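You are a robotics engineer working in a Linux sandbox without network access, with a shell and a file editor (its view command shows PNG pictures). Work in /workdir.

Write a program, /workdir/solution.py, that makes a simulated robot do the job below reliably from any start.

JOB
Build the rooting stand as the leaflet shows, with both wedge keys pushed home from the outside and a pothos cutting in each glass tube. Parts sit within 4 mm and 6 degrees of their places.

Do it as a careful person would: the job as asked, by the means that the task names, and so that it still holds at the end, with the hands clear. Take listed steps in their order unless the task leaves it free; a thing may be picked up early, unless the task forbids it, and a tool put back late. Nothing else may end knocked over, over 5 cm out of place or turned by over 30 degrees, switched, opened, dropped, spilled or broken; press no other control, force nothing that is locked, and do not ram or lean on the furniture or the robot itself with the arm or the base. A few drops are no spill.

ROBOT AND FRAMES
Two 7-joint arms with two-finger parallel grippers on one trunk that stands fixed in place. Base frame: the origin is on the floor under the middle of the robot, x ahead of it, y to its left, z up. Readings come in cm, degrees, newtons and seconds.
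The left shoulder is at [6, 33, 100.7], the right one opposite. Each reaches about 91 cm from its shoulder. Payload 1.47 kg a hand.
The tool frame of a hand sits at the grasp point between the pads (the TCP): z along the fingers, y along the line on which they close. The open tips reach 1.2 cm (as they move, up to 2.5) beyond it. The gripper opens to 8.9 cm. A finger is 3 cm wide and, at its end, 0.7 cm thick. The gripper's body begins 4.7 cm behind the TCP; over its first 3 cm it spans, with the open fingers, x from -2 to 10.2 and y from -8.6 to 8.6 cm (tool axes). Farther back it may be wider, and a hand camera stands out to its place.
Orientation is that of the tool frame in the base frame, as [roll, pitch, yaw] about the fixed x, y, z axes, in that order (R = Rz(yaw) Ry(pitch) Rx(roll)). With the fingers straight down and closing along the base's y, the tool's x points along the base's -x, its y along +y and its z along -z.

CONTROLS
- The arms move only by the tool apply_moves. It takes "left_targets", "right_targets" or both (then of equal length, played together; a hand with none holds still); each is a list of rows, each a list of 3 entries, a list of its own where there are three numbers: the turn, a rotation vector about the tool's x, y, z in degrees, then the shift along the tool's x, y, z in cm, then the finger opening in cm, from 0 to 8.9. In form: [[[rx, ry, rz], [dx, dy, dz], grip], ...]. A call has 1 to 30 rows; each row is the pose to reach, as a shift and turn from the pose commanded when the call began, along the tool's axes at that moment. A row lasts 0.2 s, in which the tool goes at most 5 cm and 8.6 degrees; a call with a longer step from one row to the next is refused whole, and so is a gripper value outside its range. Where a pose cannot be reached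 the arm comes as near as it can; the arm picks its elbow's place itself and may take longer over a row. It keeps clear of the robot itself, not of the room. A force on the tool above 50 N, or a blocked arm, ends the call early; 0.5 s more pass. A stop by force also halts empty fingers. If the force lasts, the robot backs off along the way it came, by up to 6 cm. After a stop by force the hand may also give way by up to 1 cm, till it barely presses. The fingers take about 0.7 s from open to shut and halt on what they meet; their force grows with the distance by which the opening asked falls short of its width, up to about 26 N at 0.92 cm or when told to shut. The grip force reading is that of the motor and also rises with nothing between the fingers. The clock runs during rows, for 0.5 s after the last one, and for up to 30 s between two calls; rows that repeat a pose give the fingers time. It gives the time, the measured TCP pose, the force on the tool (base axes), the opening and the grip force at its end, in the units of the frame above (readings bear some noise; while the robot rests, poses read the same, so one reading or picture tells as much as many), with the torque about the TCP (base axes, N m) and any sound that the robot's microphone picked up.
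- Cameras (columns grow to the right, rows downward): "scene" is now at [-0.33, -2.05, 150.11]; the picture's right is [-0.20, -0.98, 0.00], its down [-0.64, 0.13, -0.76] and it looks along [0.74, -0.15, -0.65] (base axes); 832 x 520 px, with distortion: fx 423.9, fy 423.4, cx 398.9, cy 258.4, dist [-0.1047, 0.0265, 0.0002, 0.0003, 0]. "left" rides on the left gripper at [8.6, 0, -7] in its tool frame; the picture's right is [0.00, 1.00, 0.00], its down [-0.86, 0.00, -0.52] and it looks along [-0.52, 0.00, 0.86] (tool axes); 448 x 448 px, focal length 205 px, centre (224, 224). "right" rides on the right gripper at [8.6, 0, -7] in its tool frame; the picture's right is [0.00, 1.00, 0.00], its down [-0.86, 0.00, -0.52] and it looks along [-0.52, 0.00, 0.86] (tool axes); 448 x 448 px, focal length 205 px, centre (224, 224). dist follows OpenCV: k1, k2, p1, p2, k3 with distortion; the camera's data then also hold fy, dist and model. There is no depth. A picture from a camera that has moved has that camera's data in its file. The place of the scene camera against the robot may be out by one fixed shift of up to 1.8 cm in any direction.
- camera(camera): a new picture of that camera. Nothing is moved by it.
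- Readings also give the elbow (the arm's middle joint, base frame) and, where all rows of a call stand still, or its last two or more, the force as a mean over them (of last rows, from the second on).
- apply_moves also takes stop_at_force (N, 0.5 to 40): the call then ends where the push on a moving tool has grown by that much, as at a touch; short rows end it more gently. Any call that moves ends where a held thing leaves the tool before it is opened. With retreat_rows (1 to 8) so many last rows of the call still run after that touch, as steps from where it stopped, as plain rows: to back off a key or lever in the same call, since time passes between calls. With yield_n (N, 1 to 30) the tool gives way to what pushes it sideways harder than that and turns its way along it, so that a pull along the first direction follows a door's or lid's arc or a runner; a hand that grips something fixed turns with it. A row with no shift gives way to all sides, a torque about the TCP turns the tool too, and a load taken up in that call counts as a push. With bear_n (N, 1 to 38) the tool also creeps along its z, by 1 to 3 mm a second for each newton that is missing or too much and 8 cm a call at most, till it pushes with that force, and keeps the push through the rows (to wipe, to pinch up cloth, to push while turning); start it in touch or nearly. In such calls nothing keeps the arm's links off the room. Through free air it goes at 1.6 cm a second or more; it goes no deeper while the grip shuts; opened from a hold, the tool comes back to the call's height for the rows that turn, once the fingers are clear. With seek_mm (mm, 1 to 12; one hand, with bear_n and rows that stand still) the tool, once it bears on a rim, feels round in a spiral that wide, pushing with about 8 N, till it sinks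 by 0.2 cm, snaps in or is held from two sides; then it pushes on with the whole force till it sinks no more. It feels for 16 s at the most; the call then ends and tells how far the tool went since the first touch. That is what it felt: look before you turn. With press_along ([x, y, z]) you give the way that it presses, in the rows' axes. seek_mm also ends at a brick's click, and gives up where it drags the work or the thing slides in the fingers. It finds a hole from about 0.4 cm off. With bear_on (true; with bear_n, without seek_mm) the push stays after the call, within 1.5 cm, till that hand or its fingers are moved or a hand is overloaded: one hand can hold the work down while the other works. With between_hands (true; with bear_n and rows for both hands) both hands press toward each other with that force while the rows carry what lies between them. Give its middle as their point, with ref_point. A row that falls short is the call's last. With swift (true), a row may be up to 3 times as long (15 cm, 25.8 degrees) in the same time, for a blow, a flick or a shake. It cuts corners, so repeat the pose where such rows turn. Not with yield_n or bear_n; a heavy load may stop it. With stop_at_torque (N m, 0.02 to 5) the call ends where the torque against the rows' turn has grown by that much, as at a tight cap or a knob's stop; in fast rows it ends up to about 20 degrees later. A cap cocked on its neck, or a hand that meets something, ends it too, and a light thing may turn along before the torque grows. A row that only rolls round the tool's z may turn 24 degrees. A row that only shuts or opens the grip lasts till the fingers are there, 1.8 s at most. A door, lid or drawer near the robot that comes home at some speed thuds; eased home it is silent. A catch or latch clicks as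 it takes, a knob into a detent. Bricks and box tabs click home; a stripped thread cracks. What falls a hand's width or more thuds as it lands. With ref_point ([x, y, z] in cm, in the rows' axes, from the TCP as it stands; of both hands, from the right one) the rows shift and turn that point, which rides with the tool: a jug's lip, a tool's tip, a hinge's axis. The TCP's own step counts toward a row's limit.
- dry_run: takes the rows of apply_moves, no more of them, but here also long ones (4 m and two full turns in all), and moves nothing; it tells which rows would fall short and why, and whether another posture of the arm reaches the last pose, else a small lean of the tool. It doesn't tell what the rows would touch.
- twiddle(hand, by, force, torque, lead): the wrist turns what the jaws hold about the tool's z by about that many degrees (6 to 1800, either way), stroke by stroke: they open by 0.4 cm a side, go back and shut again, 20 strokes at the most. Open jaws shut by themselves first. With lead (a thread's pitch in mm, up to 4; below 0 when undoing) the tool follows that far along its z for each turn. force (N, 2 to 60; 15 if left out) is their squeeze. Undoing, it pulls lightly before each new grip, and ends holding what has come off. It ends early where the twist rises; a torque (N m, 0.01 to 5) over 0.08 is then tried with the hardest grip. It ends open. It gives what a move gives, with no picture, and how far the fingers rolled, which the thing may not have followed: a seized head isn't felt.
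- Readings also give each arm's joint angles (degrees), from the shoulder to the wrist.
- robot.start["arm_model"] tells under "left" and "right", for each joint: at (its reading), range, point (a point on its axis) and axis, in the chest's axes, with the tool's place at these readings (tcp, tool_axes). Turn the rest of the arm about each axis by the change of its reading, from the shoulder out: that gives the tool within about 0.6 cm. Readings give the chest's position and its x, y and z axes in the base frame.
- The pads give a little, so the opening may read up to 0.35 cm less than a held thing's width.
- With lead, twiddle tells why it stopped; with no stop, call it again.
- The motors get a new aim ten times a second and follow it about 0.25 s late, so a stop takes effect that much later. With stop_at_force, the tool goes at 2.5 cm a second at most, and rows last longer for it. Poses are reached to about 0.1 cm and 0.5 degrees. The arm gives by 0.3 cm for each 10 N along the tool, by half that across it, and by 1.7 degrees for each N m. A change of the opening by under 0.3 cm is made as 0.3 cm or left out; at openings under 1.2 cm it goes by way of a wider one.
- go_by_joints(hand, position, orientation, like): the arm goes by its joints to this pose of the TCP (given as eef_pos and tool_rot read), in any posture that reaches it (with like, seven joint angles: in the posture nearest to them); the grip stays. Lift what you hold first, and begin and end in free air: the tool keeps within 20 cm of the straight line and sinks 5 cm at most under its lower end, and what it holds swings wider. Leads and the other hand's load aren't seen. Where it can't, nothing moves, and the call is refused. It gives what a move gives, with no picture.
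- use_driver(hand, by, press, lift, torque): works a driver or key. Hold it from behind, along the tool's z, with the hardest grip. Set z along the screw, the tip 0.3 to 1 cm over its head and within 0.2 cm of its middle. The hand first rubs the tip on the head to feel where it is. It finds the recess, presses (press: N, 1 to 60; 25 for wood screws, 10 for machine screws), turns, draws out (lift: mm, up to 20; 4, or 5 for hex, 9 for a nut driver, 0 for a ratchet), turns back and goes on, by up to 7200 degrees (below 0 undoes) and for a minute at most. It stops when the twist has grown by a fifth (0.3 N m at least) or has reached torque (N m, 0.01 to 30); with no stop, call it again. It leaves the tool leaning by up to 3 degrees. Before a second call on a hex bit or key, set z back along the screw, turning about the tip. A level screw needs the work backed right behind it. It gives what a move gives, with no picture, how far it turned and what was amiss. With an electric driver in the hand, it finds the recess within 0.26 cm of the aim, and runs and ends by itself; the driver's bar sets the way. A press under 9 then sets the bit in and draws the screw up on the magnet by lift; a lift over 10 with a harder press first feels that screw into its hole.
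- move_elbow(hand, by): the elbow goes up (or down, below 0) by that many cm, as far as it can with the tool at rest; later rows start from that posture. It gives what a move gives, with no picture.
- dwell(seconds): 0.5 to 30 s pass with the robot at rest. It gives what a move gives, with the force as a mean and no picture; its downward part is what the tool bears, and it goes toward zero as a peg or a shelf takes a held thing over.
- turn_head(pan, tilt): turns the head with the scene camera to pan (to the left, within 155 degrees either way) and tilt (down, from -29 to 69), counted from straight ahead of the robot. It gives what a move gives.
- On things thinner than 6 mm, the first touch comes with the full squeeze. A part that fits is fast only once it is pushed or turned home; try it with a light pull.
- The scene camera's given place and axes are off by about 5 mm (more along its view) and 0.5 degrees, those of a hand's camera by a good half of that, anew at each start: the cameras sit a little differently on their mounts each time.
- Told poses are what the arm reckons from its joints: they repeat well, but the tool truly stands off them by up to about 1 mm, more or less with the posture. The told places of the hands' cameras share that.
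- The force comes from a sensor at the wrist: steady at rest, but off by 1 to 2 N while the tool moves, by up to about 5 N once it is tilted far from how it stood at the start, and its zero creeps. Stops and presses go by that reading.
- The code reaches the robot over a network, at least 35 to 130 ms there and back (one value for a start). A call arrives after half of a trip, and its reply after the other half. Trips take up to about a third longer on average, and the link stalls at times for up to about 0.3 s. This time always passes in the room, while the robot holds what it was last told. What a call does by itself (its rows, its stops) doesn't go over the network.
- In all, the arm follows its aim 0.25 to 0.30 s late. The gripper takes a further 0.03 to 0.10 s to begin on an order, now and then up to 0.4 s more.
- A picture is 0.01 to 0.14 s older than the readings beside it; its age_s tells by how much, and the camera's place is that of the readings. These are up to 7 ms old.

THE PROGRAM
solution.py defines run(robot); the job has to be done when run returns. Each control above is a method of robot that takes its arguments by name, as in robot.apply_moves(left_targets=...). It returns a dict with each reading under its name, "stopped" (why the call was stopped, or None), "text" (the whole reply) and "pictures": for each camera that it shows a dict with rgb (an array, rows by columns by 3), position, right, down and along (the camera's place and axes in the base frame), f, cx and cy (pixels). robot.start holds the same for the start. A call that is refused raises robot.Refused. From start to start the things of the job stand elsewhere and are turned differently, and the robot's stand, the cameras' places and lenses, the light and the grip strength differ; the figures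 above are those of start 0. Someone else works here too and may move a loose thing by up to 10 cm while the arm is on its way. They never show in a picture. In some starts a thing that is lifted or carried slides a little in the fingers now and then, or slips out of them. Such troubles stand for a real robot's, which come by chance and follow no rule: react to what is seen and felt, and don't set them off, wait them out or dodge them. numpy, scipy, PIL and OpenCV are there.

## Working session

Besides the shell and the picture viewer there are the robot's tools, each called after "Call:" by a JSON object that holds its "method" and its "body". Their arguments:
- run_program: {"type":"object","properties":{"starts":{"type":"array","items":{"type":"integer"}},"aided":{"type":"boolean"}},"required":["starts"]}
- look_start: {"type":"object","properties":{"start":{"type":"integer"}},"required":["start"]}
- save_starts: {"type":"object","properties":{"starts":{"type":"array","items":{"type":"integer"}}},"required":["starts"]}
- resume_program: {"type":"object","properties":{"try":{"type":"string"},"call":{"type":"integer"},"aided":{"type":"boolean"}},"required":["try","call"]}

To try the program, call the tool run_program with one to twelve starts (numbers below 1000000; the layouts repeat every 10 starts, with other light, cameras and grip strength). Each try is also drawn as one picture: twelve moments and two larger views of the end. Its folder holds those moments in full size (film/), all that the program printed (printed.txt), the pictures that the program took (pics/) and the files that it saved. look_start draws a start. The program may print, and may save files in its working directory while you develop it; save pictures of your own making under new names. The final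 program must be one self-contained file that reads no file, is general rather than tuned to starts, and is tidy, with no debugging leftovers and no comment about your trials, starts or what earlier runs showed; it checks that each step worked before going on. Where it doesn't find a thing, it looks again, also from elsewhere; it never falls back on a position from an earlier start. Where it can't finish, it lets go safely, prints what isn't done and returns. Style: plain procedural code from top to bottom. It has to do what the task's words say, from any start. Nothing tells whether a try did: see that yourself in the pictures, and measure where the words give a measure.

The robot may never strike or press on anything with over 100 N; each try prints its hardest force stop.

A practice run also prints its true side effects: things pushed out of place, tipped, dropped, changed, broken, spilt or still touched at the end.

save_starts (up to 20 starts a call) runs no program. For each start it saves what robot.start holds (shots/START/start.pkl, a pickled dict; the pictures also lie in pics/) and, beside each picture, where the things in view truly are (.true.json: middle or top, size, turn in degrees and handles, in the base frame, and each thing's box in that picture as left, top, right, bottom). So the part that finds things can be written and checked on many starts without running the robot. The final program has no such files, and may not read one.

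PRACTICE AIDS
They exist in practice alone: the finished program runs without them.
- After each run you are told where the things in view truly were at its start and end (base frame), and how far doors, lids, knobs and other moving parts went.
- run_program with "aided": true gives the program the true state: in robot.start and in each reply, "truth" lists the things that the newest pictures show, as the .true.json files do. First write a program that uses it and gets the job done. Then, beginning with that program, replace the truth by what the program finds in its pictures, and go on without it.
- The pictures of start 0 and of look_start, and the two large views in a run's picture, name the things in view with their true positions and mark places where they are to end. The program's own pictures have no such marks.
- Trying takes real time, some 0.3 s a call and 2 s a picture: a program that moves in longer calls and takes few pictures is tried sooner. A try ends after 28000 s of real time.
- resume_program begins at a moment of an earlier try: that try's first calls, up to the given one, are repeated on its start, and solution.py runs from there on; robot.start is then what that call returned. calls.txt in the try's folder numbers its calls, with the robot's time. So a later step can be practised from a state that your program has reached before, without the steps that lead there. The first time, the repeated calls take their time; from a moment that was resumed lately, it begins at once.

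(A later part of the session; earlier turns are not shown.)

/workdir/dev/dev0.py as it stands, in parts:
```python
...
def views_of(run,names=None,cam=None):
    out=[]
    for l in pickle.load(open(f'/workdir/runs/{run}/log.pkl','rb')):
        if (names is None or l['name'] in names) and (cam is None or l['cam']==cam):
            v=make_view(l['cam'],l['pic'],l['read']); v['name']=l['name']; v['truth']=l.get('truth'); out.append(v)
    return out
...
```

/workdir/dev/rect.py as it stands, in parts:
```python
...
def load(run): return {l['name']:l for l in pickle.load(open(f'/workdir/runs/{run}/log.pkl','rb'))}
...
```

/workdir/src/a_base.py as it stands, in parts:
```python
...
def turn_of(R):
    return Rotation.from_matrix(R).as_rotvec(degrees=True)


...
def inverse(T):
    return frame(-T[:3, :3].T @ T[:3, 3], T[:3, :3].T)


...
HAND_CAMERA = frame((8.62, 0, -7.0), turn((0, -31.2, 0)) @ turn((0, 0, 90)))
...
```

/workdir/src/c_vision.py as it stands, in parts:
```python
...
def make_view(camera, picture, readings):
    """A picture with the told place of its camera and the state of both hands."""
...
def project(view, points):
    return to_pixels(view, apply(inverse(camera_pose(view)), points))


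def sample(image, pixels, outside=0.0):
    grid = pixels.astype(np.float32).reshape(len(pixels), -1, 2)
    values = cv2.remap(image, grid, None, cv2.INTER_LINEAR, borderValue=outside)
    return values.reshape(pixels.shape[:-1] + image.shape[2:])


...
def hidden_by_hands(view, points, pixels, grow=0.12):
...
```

```bash
cd /workdir && cat src/d_motion.py src/z_debug.py dev/t_survey.py dev/dev0.py dev/mont.py
```

```text
# ---------------------------------------------------------------- arms

def arm_chain(hand, angles):
    """The tool's pose, and a point on each joint's axis, for seven joint angles."""
    model, chest = S["robot"].start["arm_model"][hand], np.array(S["robot"].start["chest position"])
    T, points = frame(chest), []
    for point, axis, angle, at in zip(model["point"], model["axis"], angles, model["at"]):
        points.append(apply(T, point))
        R = turn(unit(axis) * (angle - at))
        T = T @ frame(point - R @ point, R)
    return T @ frame(model["tcp"], np.array(model["tool_axes"]).T), np.array(points)


def stretch(hand, T):
    """How far the wrist has to be from the shoulder at least, for a pose of the tool."""
    shoulder = apply(inverse(T), SHOULDER[hand])
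    return float(np.hypot(np.hypot(shoulder[0], shoulder[1]) - 7.6, shoulder[2] + 24.7))


def posture(hand, T):
    """Joint angles for a pose, with the elbow up and the joints well inside their ranges."""
    limits = np.array(S["robot"].start["arm_model"][hand]["range"])

    def misfit(q):
        reached, points = arm_chain(hand, q)
        error = inverse(T) @ reached
        return np.r_[error[:3, 3], 20 * cv2.Rodrigues(error[:3, :3])[0].ravel(),
                     0.002 * q[2], 0.001 * q[4], 0.0005 * q[6], 0.004 * (132 - points[3, 2])]

    trials = [least_squares(misfit, [10, 20, 0, 100, j5, 30, j7], bounds=(limits[:, 0] + 8, limits[:, 1] - 8),
                            max_nfev=40) for j5, j7 in ((0, 0), (50, -80), (-50, 80))]
    return [float(q) for q in min(trials, key=lambda trial: trial.cost).x]


def note(reply):
    S["last"] = reply
    return reply


def settle_aim(hand, aim, stopped):
    """Keeps the pose that the arm was last told, which the next rows count from."""
    now = tool_pose(hand)
    error = inverse(now) @ aim
    slack = 0.22 + 0.03 * np.linalg.norm(force(hand))
    kept = not stopped and np.linalg.norm(error[:3, 3]) < slack and np.linalg.norm(turn_of(error[:3, :3])) < 5 * slack
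    S["aim"][hand] = aim if kept else now


def force(hand):
    return np.array(S["last"][hand + "_ft_force"])


def opening(hand):
    return S["last"][hand + "_grip_width"]


def move(hand, *goals, step=3.0, **options):
    """Takes the tool through the poses on straight lines. Gives the reason if it was stopped."""
    path, last = [], S["aim"][hand]
    for goal in goals:
        shift, spin = goal[:3, 3] - last[:3, 3], turn_of(last[:3, :3].T @ goal[:3, :3])
        count = int(max(1, np.ceil(np.linalg.norm(shift) / step), np.ceil(np.linalg.norm(spin) / 7)))
        path += [frame(last[:3, 3] + shift * t, last[:3, :3] @ turn(spin * t)) for t in np.arange(1, count + 1) / count]
        last = goal
    for first in range(0, len(path), 30):
        part = path[first:first + 30]
        steps = [inverse(S["aim"][hand]) @ T for T in part]
        rows = [[turn_of(T[:3, :3]).tolist(), T[:3, 3].tolist(), S["grip"][hand]] for T in steps]
        stopped = note(S["robot"].apply_moves(**{hand + "_targets": rows}, **options))["stopped"]
        settle_aim(hand, part[-1], stopped)
        if not stopped and np.linalg.norm(S["aim"][hand][:3, 3] - part[-1][:3, 3]) > 0.8:
            stopped = "fell short"
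        if stopped:
            return stopped
    return None


def travel(hand, goal):
    """Goes to a pose in free air by the joints, which also brings the arm into a good posture."""
    try:
        reply = S["robot"].go_by_joints(hand=hand, position=goal[:3, 3].tolist(), like=posture(hand, goal),
                                        orientation=Rotation.from_matrix(goal[:3, :3]).as_euler("xyz", True).tolist())
    except S["robot"].Refused:
        return move(hand, goal)
    stopped = note(reply)["stopped"]
    settle_aim(hand, goal, stopped)
    return stopped


def grip(hand, width):
    S["grip"][hand] = float(np.clip(width, 0, FULL_OPEN))
    note(S["robot"].apply_moves(**{hand + "_targets": [[[0, 0, 0], [0, 0, 0], S["grip"][hand]]]}))
    return opening(hand)


def picture(camera):
    return make_view(camera, S["robot"].camera(camera=camera)["pictures"][camera], S["last"])


def viewpoint(target, distance, azimuth, tilt=31.0):
    """The tool pose at which the hand's camera looks at a point from a distance."""
    R = tool_axes(azimuth, tilt)
    return frame(np.asarray(target, float) - R @ (HAND_CAMERA[:3, 3] + distance * HAND_CAMERA[:3, 2]), R)


def begin(robot):
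    S.clear()
    THINGS.clear()
    S.update(robot=robot, last=robot.start, mount={c: np.zeros(6) for c in HANDS + ("scene",)})
    S["aim"] = {h: tool_pose(h) for h in HANDS}
    S["grip"] = {h: min(opening(h), FULL_OPEN) for h in HANDS}


# ---- DEBUG ONLY
import pickle
LOG = []
_DBG = open('dbg.txt', 'w')
def dbg(*a): print(*a, file=_DBG, flush=True)
_picture, _move, _travel, _grip = picture, move, travel, grip
def _now(): return '%6.1f' % S['last']['time']
def picture(camera):
    reply = S["robot"].camera(camera=camera)
    v = make_view(camera, reply["pictures"][camera], S["last"])
    LOG.append(dict(name='%03d' % len(LOG), cam=camera, pic=reply['pictures'][camera], truth=reply.get('truth'), read={k: x for k, x in S['last'].items() if k not in ('pictures', 'truth')},
                    things={n: {k: x for k, x in t.items() if k != 'shape'} for n, t in THINGS.items()}, mount={c: m.copy() for c, m in S['mount'].items()}))
    dbg(_now(), 'pic', camera, LOG[-1]['name'])
    return v
def _report(kind, hand, goal, r):
    e = tool_pose(hand); L = S['last']
    dbg(_now(), kind, hand[0], goal[:3, 3].round(2), 'e', (e[:3, 3] - goal[:3, 3]).round(2), '%.1f' % np.linalg.norm(turn_of(e[:3, :3] @ goal[:3, :3].T)), 'F', L[hand + '_ft_force'], 'w', L[hand + '_grip_width'], np.round(L[hand + '_joint angles']).astype(int), 'elb', int(L[hand + '_elbow'][2]), r or '', [l for l in L['text'].split('\n') if 'sound' in l or 'heard' in l] or '')
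    return r
def move(hand, *goals, **k): return _report('move', hand, goals[-1], _move(hand, *goals, **k))
def travel(hand, goal): return _report('travel', hand, goal, _travel(hand, goal))
def grip(hand, width):
    r = _grip(hand, width); dbg(_now(), 'grip', hand[0], width, '->', r, S['last'][hand + '_finger_force'], S['last'][hand + '_ft_force']); return r
_run = run
def run(robot):
    np.set_printoptions(suppress=True, linewidth=200)
    try: _run(robot)
    finally: pickle.dump(LOG, open('log.pkl', 'wb'))
def run(robot):
    begin(robot)
    for h in HANDS:
        T = S['aim'][h]
        if T[2, 3] < 103: move(h, shifted(T, (0, 0, 103 - T[2, 3])))
    travel('right', viewpoint((57, -30, 75), 34, 0))
    travel('left', viewpoint((57, 28, 75), 32, 0))
    picture('left')
    travel('left', viewpoint((62, 6, 75), 32, -15)); picture('left')
    travel('left', viewpoint((66, 6, 75), 21, -70)); picture('left')
    travel('left', viewpoint((70, 8, 75), 21, 10, 55)); picture('left')
    travel('left', viewpoint((68, 28, 80), 26, 35)); picture('left')
    travel('left', viewpoint((57, 30, 75), 34, 0))
    picture('right')
    travel('right', viewpoint((66, -20, 75), 34, 15)); picture('right')
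    travel('right', viewpoint((62, 0, 75), 30, 70)); picture('right')
    travel('right', viewpoint((68, 2, 75), 24, 10, 50)); picture('right')
    travel('right', viewpoint((57, -30, 75), 34, -20)); picture('right')
    picture('scene')
import pickle, sys
for f in ('a_base','b_shapes','c_vision'):
    exec(open(f'/workdir/src/{f}.py').read())
S['mount']={c:np.zeros(6) for c in ('left','right','scene')}
def draw(view,things,scale=2,others=None):
    im=cv2.resize(view['image'].astype(np.uint8)[:,:,::-1],None,fx=scale,fy=scale,interpolation=cv2.INTER_CUBIC)
    for t in things:
        p,w,tr=visible_edges(view,t,things if others is None else others)
        if len(p)==0: continue
        M,l,px,n,sl=edge_geometry(view,t,p,w)
        o,c=nearest_edges(view,px,n,1.5)
        for q,oo,cc in zip(px,o,c):
            cv2.circle(im,tuple(np.round(((q+.5)*scale-.5)*16).astype(int)),12,(0,255,0) if abs(oo)<.7 and cc>2 else (0,0,255),-1,cv2.LINE_AA,4)
    return im
np.set_printoptions(suppress=True,linewidth=170,precision=3)
SIDEWAYS=np.array([[0,0,1.],[1,0,0],[0,1,0]])   # outline in y,z ; drawn along x
LENGTHWAYS=np.array([[1.,0,0],[0,0,-1],[0,1,0]])   # outline in x,z ; drawn along -y
def board(L,W,z0,z1,sx,sw,sl,pitch,r,blind=False):
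    holes=[circle(r,k*pitch) for k in (-1.5,-.5,.5,1.5)]+[rectangle(sw/2,sl/2,k*sx) for k in (-1,1)]
    return shape(prism(rectangle(L/2,W/2),holes,z0,z1,spacing=0.6,corner=0.6,blind=blind))
def upright(t,a,z1,b,z2,c,z3,d,H,hw,h0,h1):
    out=mirrored([(a,0),(a,z1),(b,z1),(b,z2),(c,z2),(c,z3),(d,z3),(d,H-.35),(d-.3,H)])
    return shape(prism(out,[rectangle(hw,(h1-h0)/2,0,(h0+h1)/2)],-t/2,t/2,SIDEWAYS,ribs=True))
def key(w,L,hl,H,t0,t1):
    out=np.array([(-L/2,0),(L/2,0),(L/2,H),(L/2-hl,H),(L/2-hl,t0),(-L/2,t1)])
    return shape(prism(out,[],-w/2,w/2,LENGTHWAYS,spacing=.25,corner=.2,ribs=True))
def thing(name,sh,T,slack,hand=None,**k): return dict(name=name,shape=sh,T=T,slack=np.array(slack,float),hand=hand,**k)
def views_of(run,names=None,cam=None):
    out=[]
    for l in pickle.load(open(f'/workdir/runs/{run}/log.pkl','rb')):
        if (names is None or l['name'] in names) and (cam is None or l['cam']==cam):
            v=make_view(l['cam'],l['pic'],l['read']); v['name']=l['name']; v['truth']=l.get('truth'); out.append(v)
    return out
def show(t):
    T=t['T']; return '%s p %s yaw %.2f lean %s match %.2f n %d'%(t['name'],T[:3,3].round(2),heading(T[:3,0]),np.degrees(T[:2,2]).round(2),t.get('match',-1),t.get('count',-1))
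def fit_dims(V,TH,iters=4,mounts=True,sig=0.15,verbose=True):
    # things carry build, dims (list), freed (indices); joint solve with poses
    for it in range(iters):
        fit(V,TH,(2.5,2,1.5,1.5),mounts)
        cams=sorted({v['camera'] for v in V}); nb=len(TH)+len(V)+len(cams)
        cols={}
        for t in TH:
            for k in t.get('freed',[]): cols.setdefault((id(t['dims']),k),len(cols))
        rows=[];off=[];wt=[]
        for j,v in enumerate(V):
            for i,t in enumerate(TH):
                p,w,tr=visible_edges(v,t,TH)
                if len(p)<3: continue
                M,l,px,n,sl=edge_geometry(v,t,p,w); o,c=nearest_edges(v,px,n,1.5 if it else 2.5)
                J=np.zeros((len(p),nb,6)); J[:,i]=lever(sl@M[:3,:3],p-t.get('pivot',0)); J[:,len(TH)+j]=-lever(sl,l)*(t['hand']!=v['camera']); J[:,len(TH)+len(V)+cams.index(v['camera'])]=-lever(sl,l)
                D=np.zeros((len(p),len(cols)))
                E=t['shape']['edges'][:,0]; idx=np.linalg.norm(p[:,None]-E[None],axis=2).argmin(1)
                if 'dE' not in t or t['dE'][0]!=it:
                    dE={}
                    for k in t.get('freed',[]):
                        for eps in (1e-4,-1e-4):
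                            d=list(t['dims']); d[k]+=eps; E2=t['build'](*d)['edges'][:,0]
                            if len(E2)==len(E): dE[k]=(E2-E)/eps; break
                    t['dE']=(it,dE)
                for k,de in t['dE'][1].items(): D[:,cols[id(t['dims']),k]]=((sl@M[:3,:3])*de[idx]).sum(1)
                rows.append(np.c_[J.reshape(len(p),-1),D]); off.append(o); wt.append(tr*np.clip((c-1.5)/4,0,1))
        J=np.vstack(rows);o=np.concatenate(off);wt=np.concatenate(wt)
        sl=np.concatenate([t['slack'] for t in TH]+[WOBBLE]*len(V)+[MOUNT_SLACK[c=='scene']*mounts for c in cams]+[np.full(len(cols),sig)])+1e-5
        x=np.concatenate([np.zeros(6*len(TH))]+[v['wobble'] for v in V]+[S['mount'][c]*mounts for c in cams]+[np.zeros(len(cols))])
        st=np.zeros(len(sl))
        for sc in (2,1.5,1,.7):
            w=wt/(1+((o-J@st)/sc)**2)**2/.25
            st=np.linalg.solve(J.T@(J*w[:,None])+np.diag(sl**-2.),J.T@(w*o)-x/sl**2)
        seen=set()
        for t in TH:
            if 'dims' in t and id(t['dims']) not in seen:
                seen.add(id(t['dims']))
                for k in t['freed']: t['dims'][k]+=st[6*nb+cols[id(t['dims']),k]]
        for t in TH:
            if 'dims' in t: t['shape']=t['build'](*t['dims'])
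    fit(V,TH,(1.5,1.5,1.5),mounts)
    if verbose:
        for t in TH: print(show(t),np.array(t.get('dims',[]),float))
        print({c:S['mount'][c] for c in cams})
def pthing(name,build,dims,freed,T,slack,hand=None): return thing(name,build(*dims),T,slack,hand,build=build,dims=dims,freed=freed)
import sys,cv2,numpy as np
# usage: mont.py out scale cols file[:x0,y0,x1,y1] ...
out,sc,cols=sys.argv[1],float(sys.argv[2]),int(sys.argv[3])
ims=[]
for a in sys.argv[4:]:
    f,*c=a.split(':')
    im=cv2.imread(f)
    if c:
        x0,y0,x1,y1=map(int,c[0].split(','));im=im[y0:y1,x0:x1]
    im=cv2.resize(im,None,fx=sc,fy=sc,interpolation=cv2.INTER_CUBIC if sc>1 else cv2.INTER_AREA)
    cv2.putText(im,f.split('/')[-1][:-4],(4,16),0,0.5,(0,0,255),1)
    ims.append(im)
H=max(i.shape[0] for i in ims);W=max(i.shape[1] for i in ims)
rows=-(-len(ims)//cols)
M=np.zeros((H*rows,W*cols,3),np.uint8)
for k,i in enumerate(ims):
    M[k//cols*H:k//cols*H+i.shape[0],k%cols*W:k%cols*W+i.shape[1]]=i
cv2.imwrite(out,M)
```

View /workdir/start0/pics/000_scene.png

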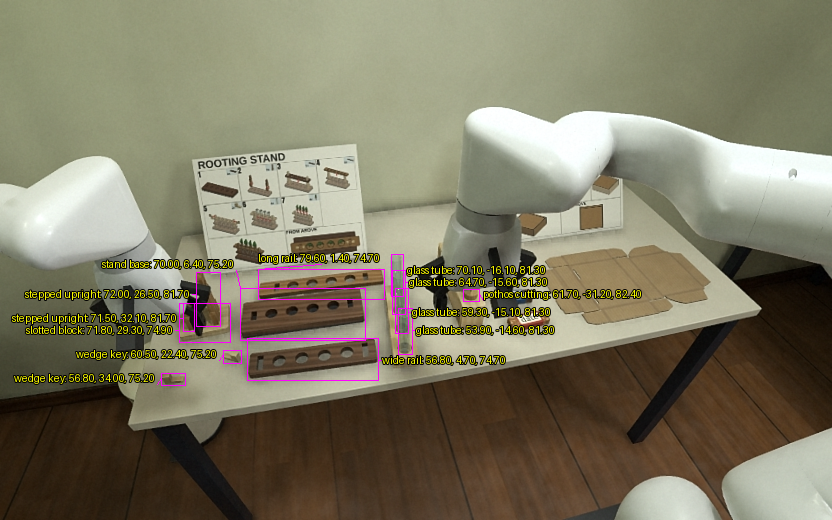

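```bash
cd /workdir && cat runs/006_start21/dbg.txt && ls runs/006_start21 runs/006_start21/pics && python3 -c "
import pickle,json
L=pickle.load(open('runs/006_start21/log.pkl','rb'))
for t in L[-1]['truth']: print(t)
"
```

```text
   3.7 travel r [ 53.34 -30.    98.56] e [-0.02  0.06 -0.01] 0.3 F [-0.2, 0.2, 0.3] w 8.89 [  6 -17  -2 144  -7  23  10] elb 130  
   7.9 travel l [53.33 28.   96.56] e [-0.04 -0.05  0.01] 0.2 F [-0.6, 0.0, 0.3] w 8.89 [  2 -15   5 146  -6  19  12] elb 130  
   7.9 pic left 000
   9.4 travel l [58.45  6.95 96.56] e [ 0.03 -0.08 -0.  ] 0.2 F [0.2, 0.0, 0.4] w 8.89 [ 19   6   8 123 -19  22  27] elb 129  
   9.4 pic left 001
  12.5 travel l [64.73  9.49 85.56] e [ 0.03  0.02 -0.02] 0.2 F [-0.3, -0.4, 0.5] w 8.89 [ 10  29   7 104  40  35 -84] elb 123  
  12.5 pic left 002
  15.0 travel l [62.43  6.67 83.14] e [-0.01 -0.02 -0.03] 0.2 F [-0.3, 0.0, 0.0] w 8.89 [ 41  45   6 104  80 -46 -39] elb 117  
  15.0 pic left 003
  18.2 travel l [64.98 25.88 95.56] e [-0.01 -0.01  0.03] 0.3 F [0.0, -0.2, 0.0] w 8.89 [ 14  12  -2 112 -36  40  72] elb 128  
  18.2 pic left 004
  20.3 travel l [53.34 30.   98.56] e [0.   0.01 0.03] 0.1 F [-0.2, 0.1, -0.1] w 8.89 [  3 -18   1 144  -5  22   8] elb 130  
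  20.3 pic right 005
  22.6 travel r [ 62.46 -20.95  98.56] e [-0.08 -0.15 -0.02] 0.4 F [-0.3, 0.1, 0.6] w 8.89 [ 14   2  -2 124   4  22  -6] elb 129  
  22.6 pic right 006
  25.5 travel r [60.74 -3.46 94.56] e [-0.02 -0.07 -0.  ] 0.1 F [0.1, 0.1, 0.3] w 8.89 [ 18  17   5 106  34  39 -70] elb 127  
  25.5 pic right 007
  27.8 travel r [60.21  0.63 86.62] e [-0.03  0.    0.04] 0.1 F [0.1, -0.3, 0.6] w 8.89 [ 49  34  -1 110  77 -29 -48] elb 121  
  27.8 pic right 008
  30.7 travel r [ 53.56 -28.75  98.56] e [-0.02 -0.05  0.  ] 0.1 F [-0.3, 0.3, 0.2] w 8.89 [  2 -15   6 140 -26  30  48] elb 130  
  30.7 pic right 009
  30.7 pic scene 010
runs/006_start21:
calls.txt
dbg.txt
film
film.png
log.pkl
pics
printed.txt
solution.py

runs/006_start21/pics:
000_left.json
000_left.png
000_right.json
000_right.png
000_scene.json
000_scene.png
004_left.json
004_left.png
006_left.json
006_left.png
008_left.json
008_left.png
011_left.json
011_left.png
013_left.json
013_left.png
016_right.json
016_right.png
018_right.json
018_right.png
021_right.json
021_right.png
023_right.json
023_right.png
026_right.json
026_right.png
027_scene.json
027_scene.png
{'name': 'stand base', 'centre': [69.9, 2.5, 75.2], 'size': [28.0, 9.2, 2.4], 'yaw': -93.0, 'tilt': 0, 'foot_top_z': [74.0, 76.4]}
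{'name': 'stepped upright', 'centre': [72.9, 36.0, 81.7], 'size': [1.2, 5.2, 14.9], 'yaw': -86.0, 'tilt': 0, 'foot_top_z': [74.3, 89.2]}
{'name': 'wedge key', 'centre': [65.8, 21.3, 75.2], 'size': [4.0, 1.2, 2.4], 'yaw': -114.0, 'tilt': 0, 'foot_top_z': [74.0, 76.4]}
{'name': 'stepped upright', 'centre': [73.3, 30.4, 81.7], 'size': [1.2, 5.2, 14.9], 'yaw': -86.0, 'tilt': 0, 'foot_top_z': [74.3, 89.2]}
{'name': 'wedge key', 'centre': [63.0, 28.8, 75.2], 'size': [4.0, 1.2, 2.4], 'yaw': 106.0, 'tilt': 0, 'foot_top_z': [74.0, 76.4]}
{'name': 'wide rail', 'centre': [55.1, 8.9, 74.7], 'size': [27.0, 5.6, 1.3], 'yaw': -86.0, 'tilt': 0, 'foot_top_z': [74.0, 75.3]}
{'name': 'long rail', 'centre': [79.2, 6.4, 74.7], 'size': [31.2, 4.6, 1.3], 'yaw': -90.0, 'tilt': 0, 'foot_top_z': [74.0, 75.3]}
{'name': 'glass tube', 'centre': [62.2, -18.9, 81.3], 'size': [2.7, 2.7, 13.5], 'yaw': -85.0, 'tilt': 0, 'foot_top_z': [74.6, 88.1]}
{'name': 'pothos cutting', 'centre': [59.4, -27.4, 82.4], 'size': [3.7, 3.2, 13.2], 'yaw': -24.0, 'tilt': 0, 'foot_top_z': [75.8, 89.0]}
{'name': 'glass tube', 'centre': [67.6, -18.5, 81.3], 'size': [2.7, 2.7, 13.5], 'yaw': -85.0, 'tilt': 0, 'foot_top_z': [74.6, 88.1]}
{'name': 'pothos cutting', 'centre': [64.8, -27.8, 82.4], 'size': [3.7, 3.2, 13.2], 'yaw': 16.0, 'tilt': 0, 'foot_top_z': [75.8, 89.0]}
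{'name': 'glass tube', 'centre': [73.0, -18.0, 81.3], 'size': [2.7, 2.7, 13.5], 'yaw': -85.0, 'tilt': 0, 'foot_top_z': [74.6, 88.1]}
{'name': 'pothos cutting', 'centre': [70.2, -28.1, 82.4], 'size': [3.7, 3.2, 13.2], 'yaw': -9.0, 'tilt': 0, 'foot_top_z': [75.8, 89.0]}
{'name': 'glass tube', 'centre': [78.4, -17.6, 81.3], 'size': [2.7, 2.7, 13.5], 'yaw': -85.0, 'tilt': 0, 'foot_top_z': [74.6, 88.1]}
{'name': 'pothos cutting', 'centre': [75.6, -28.5, 82.4], 'size': [3.7, 3.2, 13.2], 'yaw': 6.0, 'tilt': 0, 'foot_top_z': [75.8, 89.0]}
{'name': 'cutting holder', 'centre': [67.5, -28.0, 77.7], 'size': [5.2, 23.2, 7.4], 'yaw': -94.0, 'tilt': 0, 'foot_top_z': [74.0, 81.4]}
```

```bash
cd /workdir && python3 dev/mont.py view/m.png 0.8 4 runs/006_start21/pics/0{04,06,08,11,13}_left.png runs/006_start21/pics/0{16,18,21,23,26}_right.png && python3 -c "
import pickle,json
seen={}
for s in (21,22,23):
  for l in pickle.load(open(f'runs/006_start{s}/log.pkl','rb')):
    for t in l['truth'] or []:
        seen.setdefault(t['name'],t)
for t in seen.values(): print(t)
"
```

```text
{'name': 'stand base', 'centre': [69.9, 2.5, 75.2], 'size': [28.0, 9.2, 2.4], 'yaw': -93.0, 'tilt': 0, 'foot_top_z': [74.0, 76.4]}
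{'name': 'stepped upright', 'centre': [72.9, 36.0, 81.7], 'size': [1.2, 5.2, 14.9], 'yaw': -86.0, 'tilt': 0, 'foot_top_z': [74.3, 89.2]}
{'name': 'wedge key', 'centre': [65.8, 21.3, 75.2], 'size': [4.0, 1.2, 2.4], 'yaw': -114.0, 'tilt': 0, 'foot_top_z': [74.0, 76.4]}
{'name': 'wide rail', 'centre': [55.1, 8.9, 74.7], 'size': [27.0, 5.6, 1.3], 'yaw': -86.0, 'tilt': 0, 'foot_top_z': [74.0, 75.3]}
{'name': 'long rail', 'centre': [79.2, 6.4, 74.7], 'size': [31.2, 4.6, 1.3], 'yaw': -90.0, 'tilt': 0, 'foot_top_z': [74.0, 75.3]}
{'name': 'glass tube', 'centre': [62.2, -18.9, 81.3], 'size': [2.7, 2.7, 13.5], 'yaw': -85.0, 'tilt': 0, 'foot_top_z': [74.6, 88.1]}
{'name': 'pothos cutting', 'centre': [59.4, -27.4, 82.4], 'size': [3.7, 3.2, 13.2], 'yaw': -24.0, 'tilt': 0, 'foot_top_z': [75.8, 89.0]}
{'name': 'cutting holder', 'centre': [67.5, -28.0, 77.7], 'size': [5.2, 23.2, 7.4], 'yaw': -94.0, 'tilt': 0, 'foot_top_z': [74.0, 81.4]}
{'name': 'slotted block', 'centre': [73.1, 33.2, 74.9], 'size': [11.0, 8.0, 1.8], 'yaw': -86.0, 'tilt': 0, 'foot_top_z': [74.0, 75.8]}
{'name': 'tube holder', 'centre': [70.3, -18.3, 75.5], 'size': [5.2, 22.0, 3.0], 'yaw': -85.0, 'tilt': 0, 'foot_top_z': [74.0, 77.0]}
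{'name': 'date bar', 'centre': [57.0, -44.5, 74.9], 'size': [3.4, 9.5, 1.9], 'yaw': -177.0, 'tilt': 0, 'foot_top_z': [74.0, 75.9]}
```

View /workdir/view/m.png

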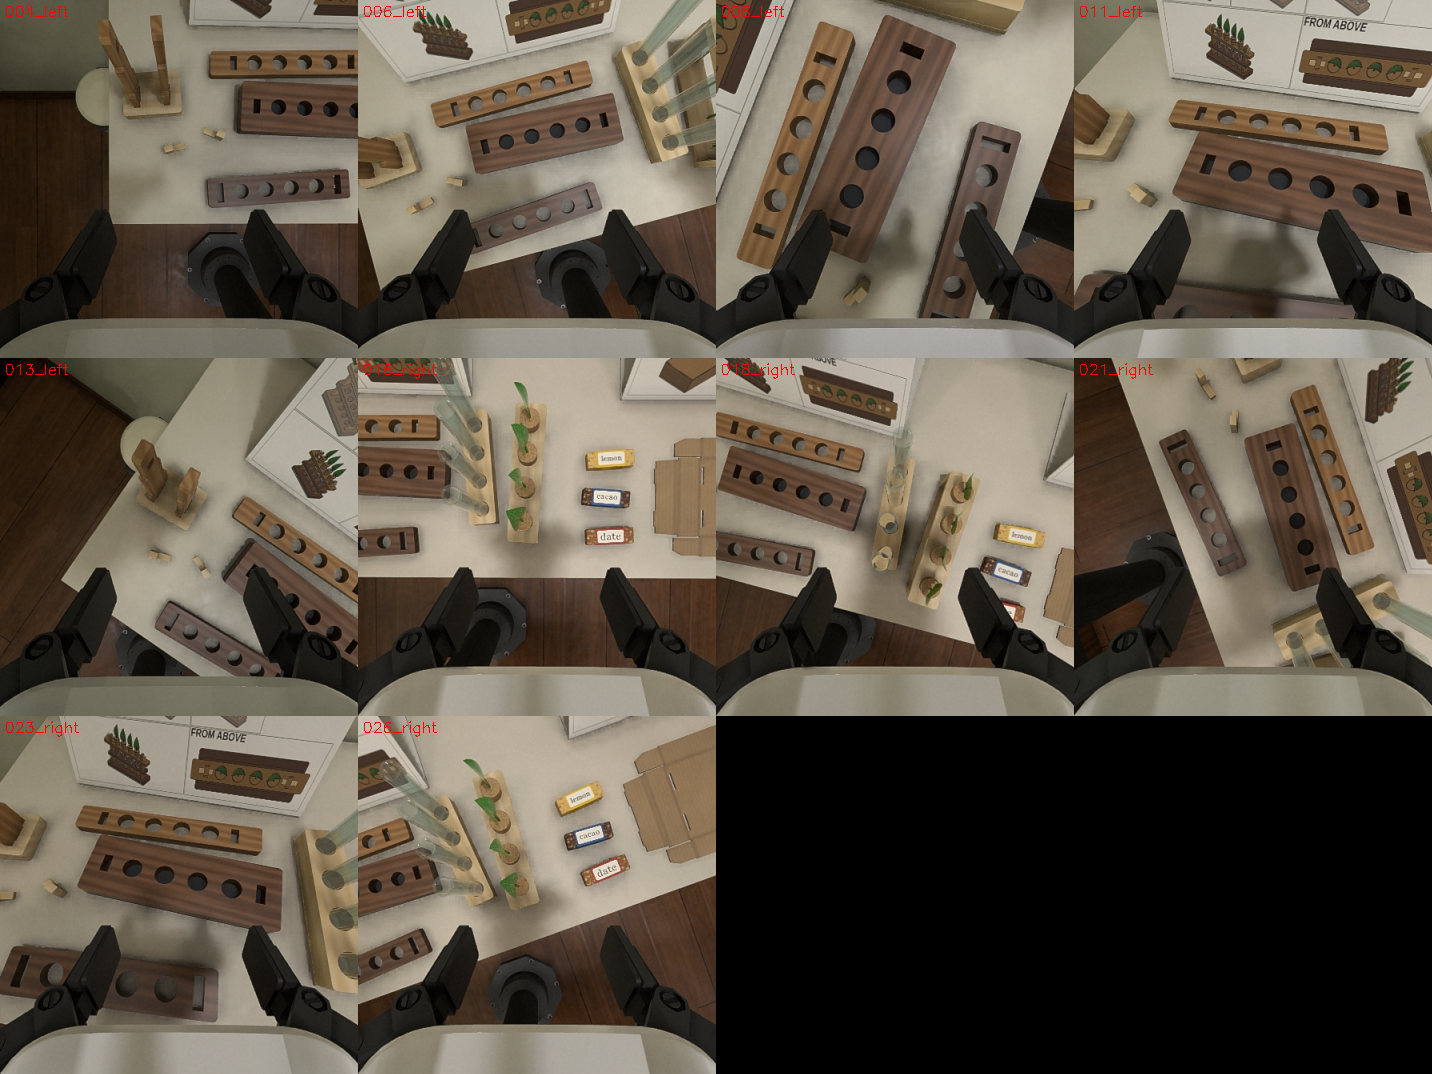

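```bash
cd /workdir && cat > /tmp/w.py <<'E'
exec(open('/workdir/dev/dev0.py').read())
print(pickle.load(open('shots/0/start.pkl','rb'))['arm_model']['left']['range'])
rows=[]
for s in (21,22,23,24,25,26,28,29):
    V=views_of(f'006_start{s}',['000','005'])
    r=[]
    for v in V:
        im=cv2.GaussianBlur(v['image'],(0,0),0.8)
        L=np.log(im+6)
        c=np.dstack([L[...,0]-L[...,1],L[...,1]-L[...,2]])
        g=np.stack(np.meshgrid(np.arange(52,88,.5),np.arange(-38,38,.5)),-1).reshape(-1,2)
        P=np.c_[g,np.full(len(g),74.)]; px=project(v,P); ok=~hidden_by_hands(v,P,px)
        t=np.median(sample(c,px[ok]),0)
        w=np.linalg.norm(c-t,axis=2)
        print(s,v['camera'],t, np.median(sample(im,px[ok]),0))
        r+= [v['image'][:300,:,::-1].astype(np.uint8),cv2.cvtColor(np.clip(w*700,0,255).astype(np.uint8)[:300],cv2.COLOR_GRAY2BGR)]
    rows.append(np.hstack(r))
cv2.imwrite('view/m.png',cv2.resize(np.vstack(rows[1:]),None,fx=.62,fy=.62,interpolation=cv2.INTER_AREA))
E
python3 /tmp/w.py
```

```text
[[-175.0, 175.0], [-116.0, 118.0], [-175.0, 175.0], [-3.0, 181.0], [-175.0, 175.0], [-95.0, 178.0], [-175.0, 175.0]]
21 left [0.054 0.128] [126.043 117.645 100.615]
21 right [0.069 0.147] [150.24  137.746 114.96 ]
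22 left [0.106 0.213] [142.046 122.457  97.033]
22 right [0.078 0.214] [144.174 130.279  99.428]
23 left [0.06 0.11] [140.069 129.264 112.819]
23 right [0.088 0.135] [164.763 147.682 124.688]
24 left [0.113 0.211] [157.211 138.781 109.155]
24 right [0.141 0.214] [187.615 160.807 124.836]
25 left [0.065 0.176] [143.349 128.346 105.061]
25 right [0.055 0.179] [160.375 150.205 120.011]
26 left [0.082 0.19 ] [154.733 137.56  109.796]
26 right [0.096 0.207] [155.079 139.082 108.537]
28 left [0.083 0.249] [146.596 134.032 103.156]
28 right [0.099 0.263] [146.546 131.772  98.687]
29 left [0.109 0.196] [129.868 112.512  91.355]
29 right [0.086 0.174] [157.756 139.958 111.933]
```

View /workdir/view/m.png

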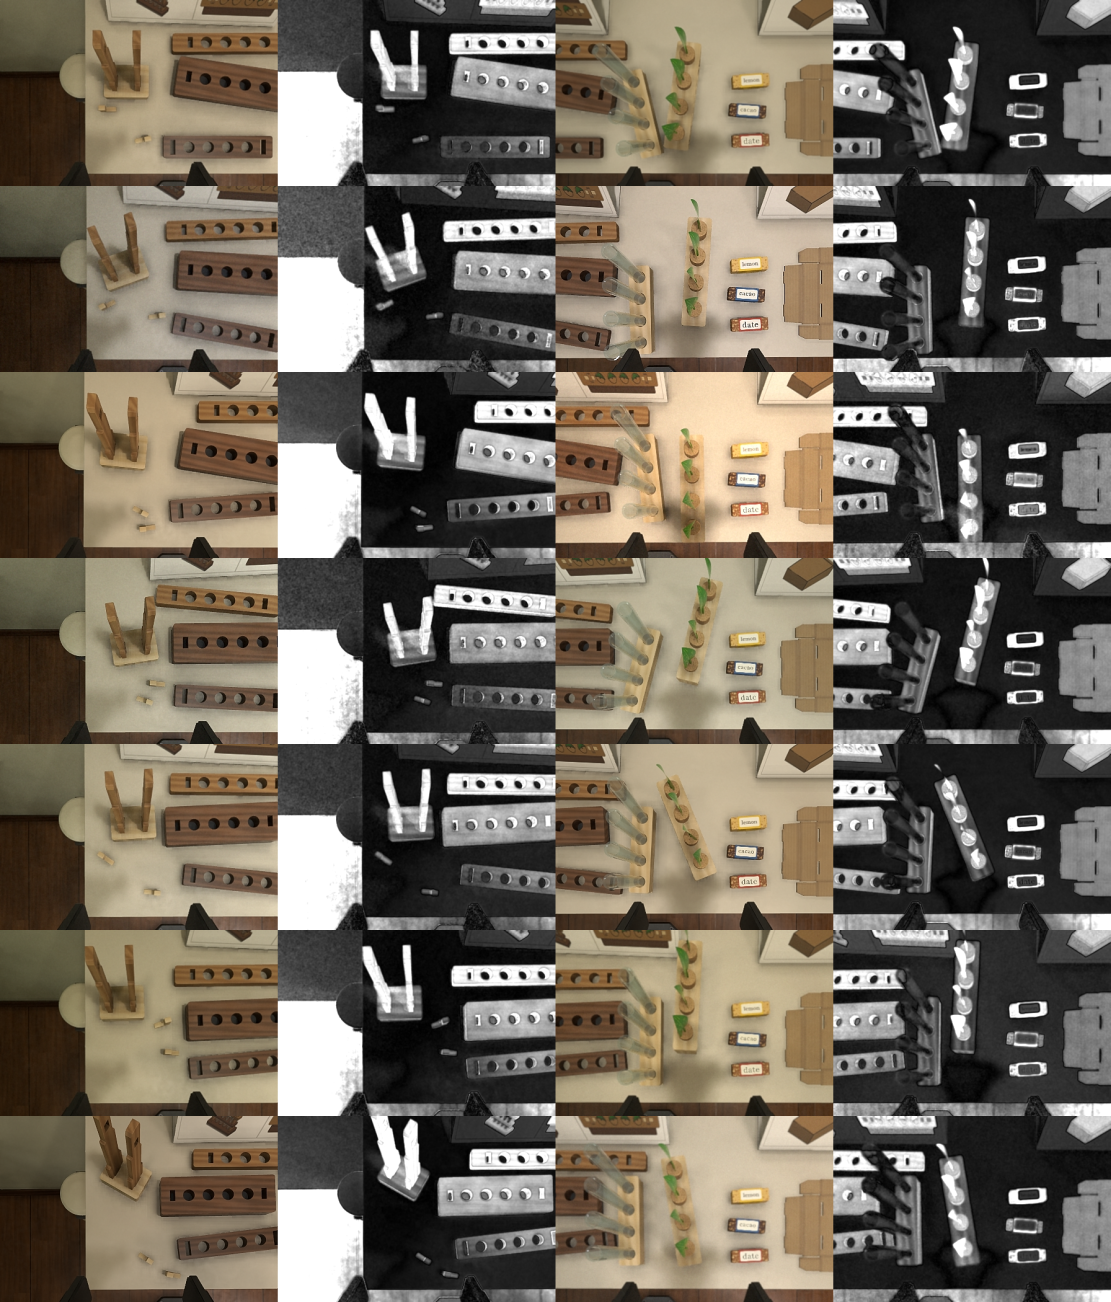

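```bash
cd /workdir && cat > /tmp/w.py <<'E'
exec(open('/workdir/dev/dev0.py').read())
for s in (21,22):
    for l in pickle.load(open(f'runs/006_start{s}/log.pkl','rb')):
        if l['cam']=='scene': continue
        v=make_view(l['cam'],l['pic'],l['read'])
        D=inverse(v['tool'][l['cam']])@v['told']
        E=v['told']@inverse(v['tool'][l['cam']]@HAND_CAMERA)
        print(s,l['name'],D[:3,3],turn_of(D[:3,:3]@HAND_CAMERA[:3,:3].T),'world',v['told'][:3,3]-(v['tool'][l['cam']]@HAND_CAMERA)[:3,3], l['pic'].get('age_s'),l['pic']['f'])
print(l['read']['text'][:1500])
print({k:x for k,x in pickle.load(open(f'runs/006_start21/log.pkl','rb'))[0]['pic'].items() if k!='rgb'})
E
python3 /tmp/w.py
```

```text
21 000 [ 8.636 -0.096 -6.956] [0.049 0.154 0.117] world [ 0.036  0.096 -0.03 ] 0.134 205.2
21 001 [ 8.649 -0.122 -6.99 ] [-0.02   0.15   0.195] world [0.061 0.11  0.007] 0.108 205.2
21 002 [ 8.564 -0.062 -6.999] [-0.017  0.017  0.165] world [ 0.042  0.067 -0.03 ] 0.103 205.2
21 003 [ 8.647 -0.104 -6.971] [-0.126  0.167  0.139] world [0.021 0.109 0.005] 0.132 205.2
21 004 [ 8.68  -0.053 -6.945] [-0.059  0.14   0.132] world [ 0.035  0.089 -0.016] 0.126 205.2
21 005 [ 8.672 -0.092 -7.063] [0.036 0.15  0.108] world [0.012 0.092 0.08 ] 0.121 205.2
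21 006 [ 8.68  -0.069 -7.043] [0.001 0.139 0.195] world [0.01  0.075 0.067] 0.121 205.2
21 007 [ 8.766 -0.01  -7.002] [-0.126  0.137  0.113] world [0.033 0.12  0.077] 0.112 205.2
21 008 [ 8.668 -0.051 -6.985] [-0.173  0.158  0.133] world [0.033 0.058 0.028] 0.111 205.2
21 009 [ 8.644 -0.097 -7.044] [-0.009  0.052  0.153] world [0.031 0.092 0.05 ] 0.116 205.2
22 000 [ 8.739 -0.076 -6.894] [ 0.033  0.091 -0.066] world [ 0.157  0.075 -0.03 ] 0.051 205.2
22 001 [ 8.665 -0.058 -6.923] [-0.105  0.188  0.066] world [ 0.09   0.036 -0.043] 0.039 205.2
22 002 [ 8.645 -0.092 -6.966] [0.048 0.042 0.055] world [ 0.1   -0.005 -0.016] 0.024 205.2
22 003 [ 8.684 -0.029 -6.912] [-0.025  0.109  0.007] world [0.102 0.047 0.001] 0.028 205.2
22 004 [ 8.705  0.057 -6.899] [-0.037  0.099 -0.006] world [ 0.135  0.025 -0.043] 0.047 205.2
22 005 [ 8.758 -0.052 -7.022] [ 0.031  0.143 -0.028] world [0.106 0.052 0.09 ] 0.05 205.2
22 006 [ 8.764  0.013 -7.018] [-0.007  0.135  0.005] world [0.114 0.017 0.09 ] 0.053 205.2
22 007 [ 8.704  0.081 -7.005] [-0.127  0.032  0.028] world [0.1   0.038 0.047] 0.043 205.2
22 008 [ 8.735 -0.029 -6.935] [-0.051  0.105  0.011] world [0.117 0.051 0.047] 0.031 205.2
22 009 [ 8.744 -0.064 -7.031] [0.02  0.108 0.067] world [0.107 0.029 0.09 ] 0.053 205.2
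time: 31.2
left_eef_pos: [53.36, 29.99, 98.61]
left_tool_rot: [-180.0, -31.1, 0.0]
left_ft_force: [-0.2, -0.6, 0.5]
left_ft_torque: [0.07, 0.01, 0.04]
left_grip_width: 8.88
left_finger_force: 0.0
left_joint angles: [3.5, -17.5, 0.5, 144.4, -5.1, 22.2, 8.2]
left_elbow: [2.2, 33.22, 130.19]
right_eef_pos: [53.54, -28.77, 98.53]
right_tool_rot: [-179.9, -31.0, -19.9]
right_ft_force: [1.2, 0.7, 0.5]
right_ft_torque: [-0.09, 0.19, -0.09]
right_grip_width: 8.88
right_finger_force: 0.0
right_joint angles: [2.5, -15.2, 5.9, 140.1, -25.9, 29.8, 48.1]
right_elbow: [3.3, -32.6, 130.3]
chest position: [0.03, 0.01, 100.71]
chest axes: [[1.0, -0.0001, 0.0], [0.0001, 1.0, 0.0], [0.0, 0.0, 1.0]]
head pan, tilt: [3.8, 46.5]
{'position': array([ 57.11,  28.07, 106.98]), 'right': array([-0.003, -1.   ,  0.001]), 'down': array([-1.   ,  0.003,  0.001]), 'along': array([-0.001, -0.001, -1.   ]), 'f': 205.2, 'cx': 224.0, 'cy': 224.0, 'age_s': 0.134}
```

```bash
cd /workdir && cat > /tmp/w.py <<'E'
exec(open('/workdir/dev/dev0.py').read())
for r in ('003_start10','004_start10'):
    print(r,[v['name'] for v in views_of(r)])
V={v['name']:v for v in views_of('004_start10')}
names=[n for n in V if n.startswith(('tube','cut'))]
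print(names)
ims=[V[n]['image'][:400,:,::-1].astype(np.uint8).copy() for n in names]
for n,i in zip(names,ims): cv2.putText(i,n,(4,16),0,.5,(0,0,255),1)
while len(ims)%3: ims.append(ims[0]*0)
cv2.imwrite('view/m.png',np.vstack([np.hstack(ims[k:k+3]) for k in range(0,len(ims),3)]))
E
python3 /tmp/w.py
```

```text
003_start10 ['scene0', 'all', 'base_l', 'base_c', 'long_l', 'long_c', 'wide_c', 'keys', 'up_top', 'up_pre', 'up_pre2', 'up_held', 'up_held2', 'up_side', 'up_side2', 'up_side3', 'key_pre', 'key_held', 'key_side', 'key_side2', 'tubes_top', 'cut_top', 'tube_pre', 'tube_held', 'tube_held2', 'tube_side', 'cut_pre', 'cut_held', 'cut_held2', 'cut_side', 'cut_side2']
004_start10 ['tubes_top', 'cut_top', 'tube_pre', 'tube_held', 'tube_held2', 'tube_side', 'tube_side2', 'cut_pre', 'cut_held', 'cut_held2', 'cut_side', 'cut_side2', 'up_side', 'key_side']
['tubes_top', 'cut_top', 'tube_pre', 'tube_held', 'tube_held2', 'tube_side', 'tube_side2', 'cut_pre', 'cut_held', 'cut_held2', 'cut_side', 'cut_side2']
```

View /workdir/view/m.png

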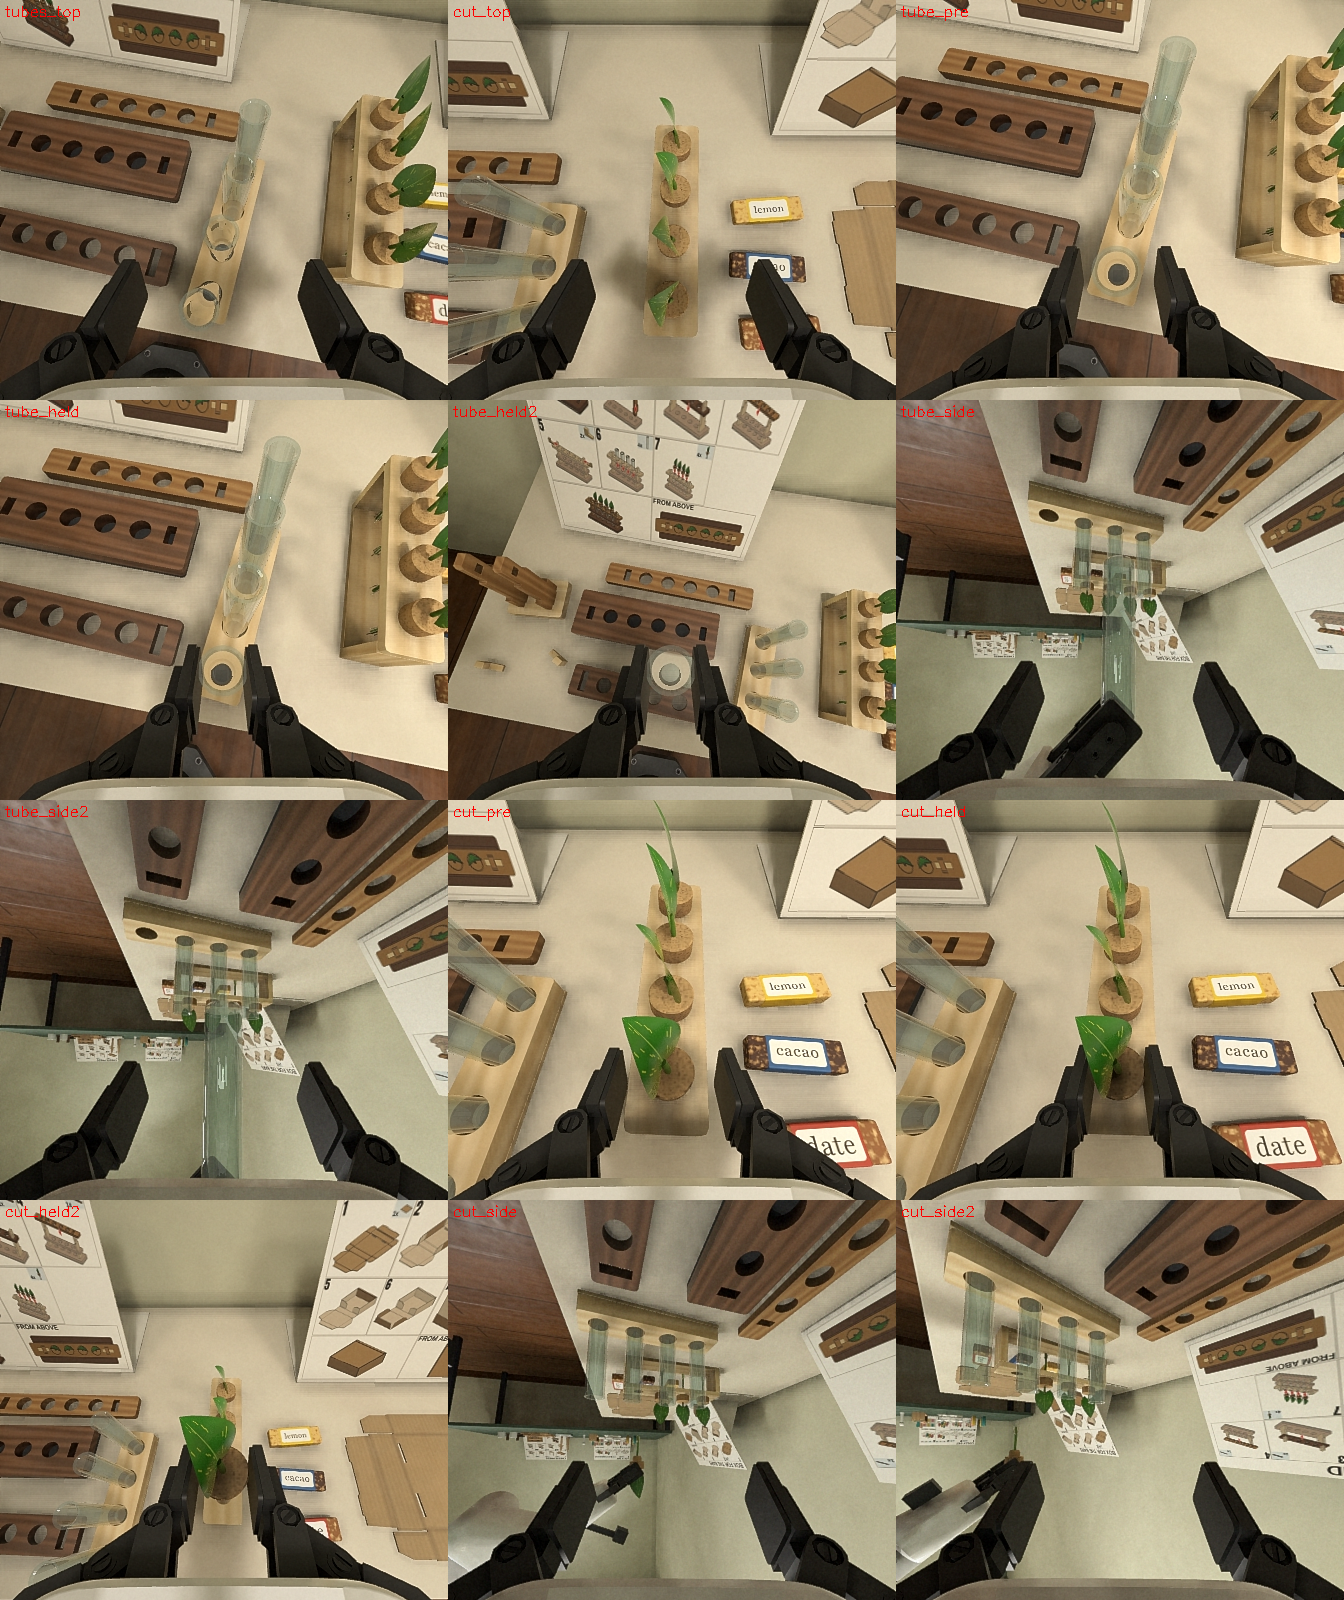

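```bash
cd /workdir && cat > /tmp/w.py <<'E'
exec(open('/workdir/dev/dev0.py').read())
V={v['name']:v for v in views_of('004_start10')}
def crop(n,x0,y0,w,h,s,flip=False):
    i=cv2.resize(V[n]['image'][y0:y0+h,x0:x0+w,::-1].astype(np.uint8),None,fx=s,fy=s,interpolation=cv2.INTER_CUBIC)
    return i[::-1,::-1] if flip else i
cv2.imwrite('view/m.png',np.hstack([crop('cut_side2',85,215,60,80,6,True),crop('cut_side',150,225,60,80,6,True),crop('tube_pre',328,50,120,160,3)]))
E
python3 /tmp/w.py
```

```text
(no output)
```

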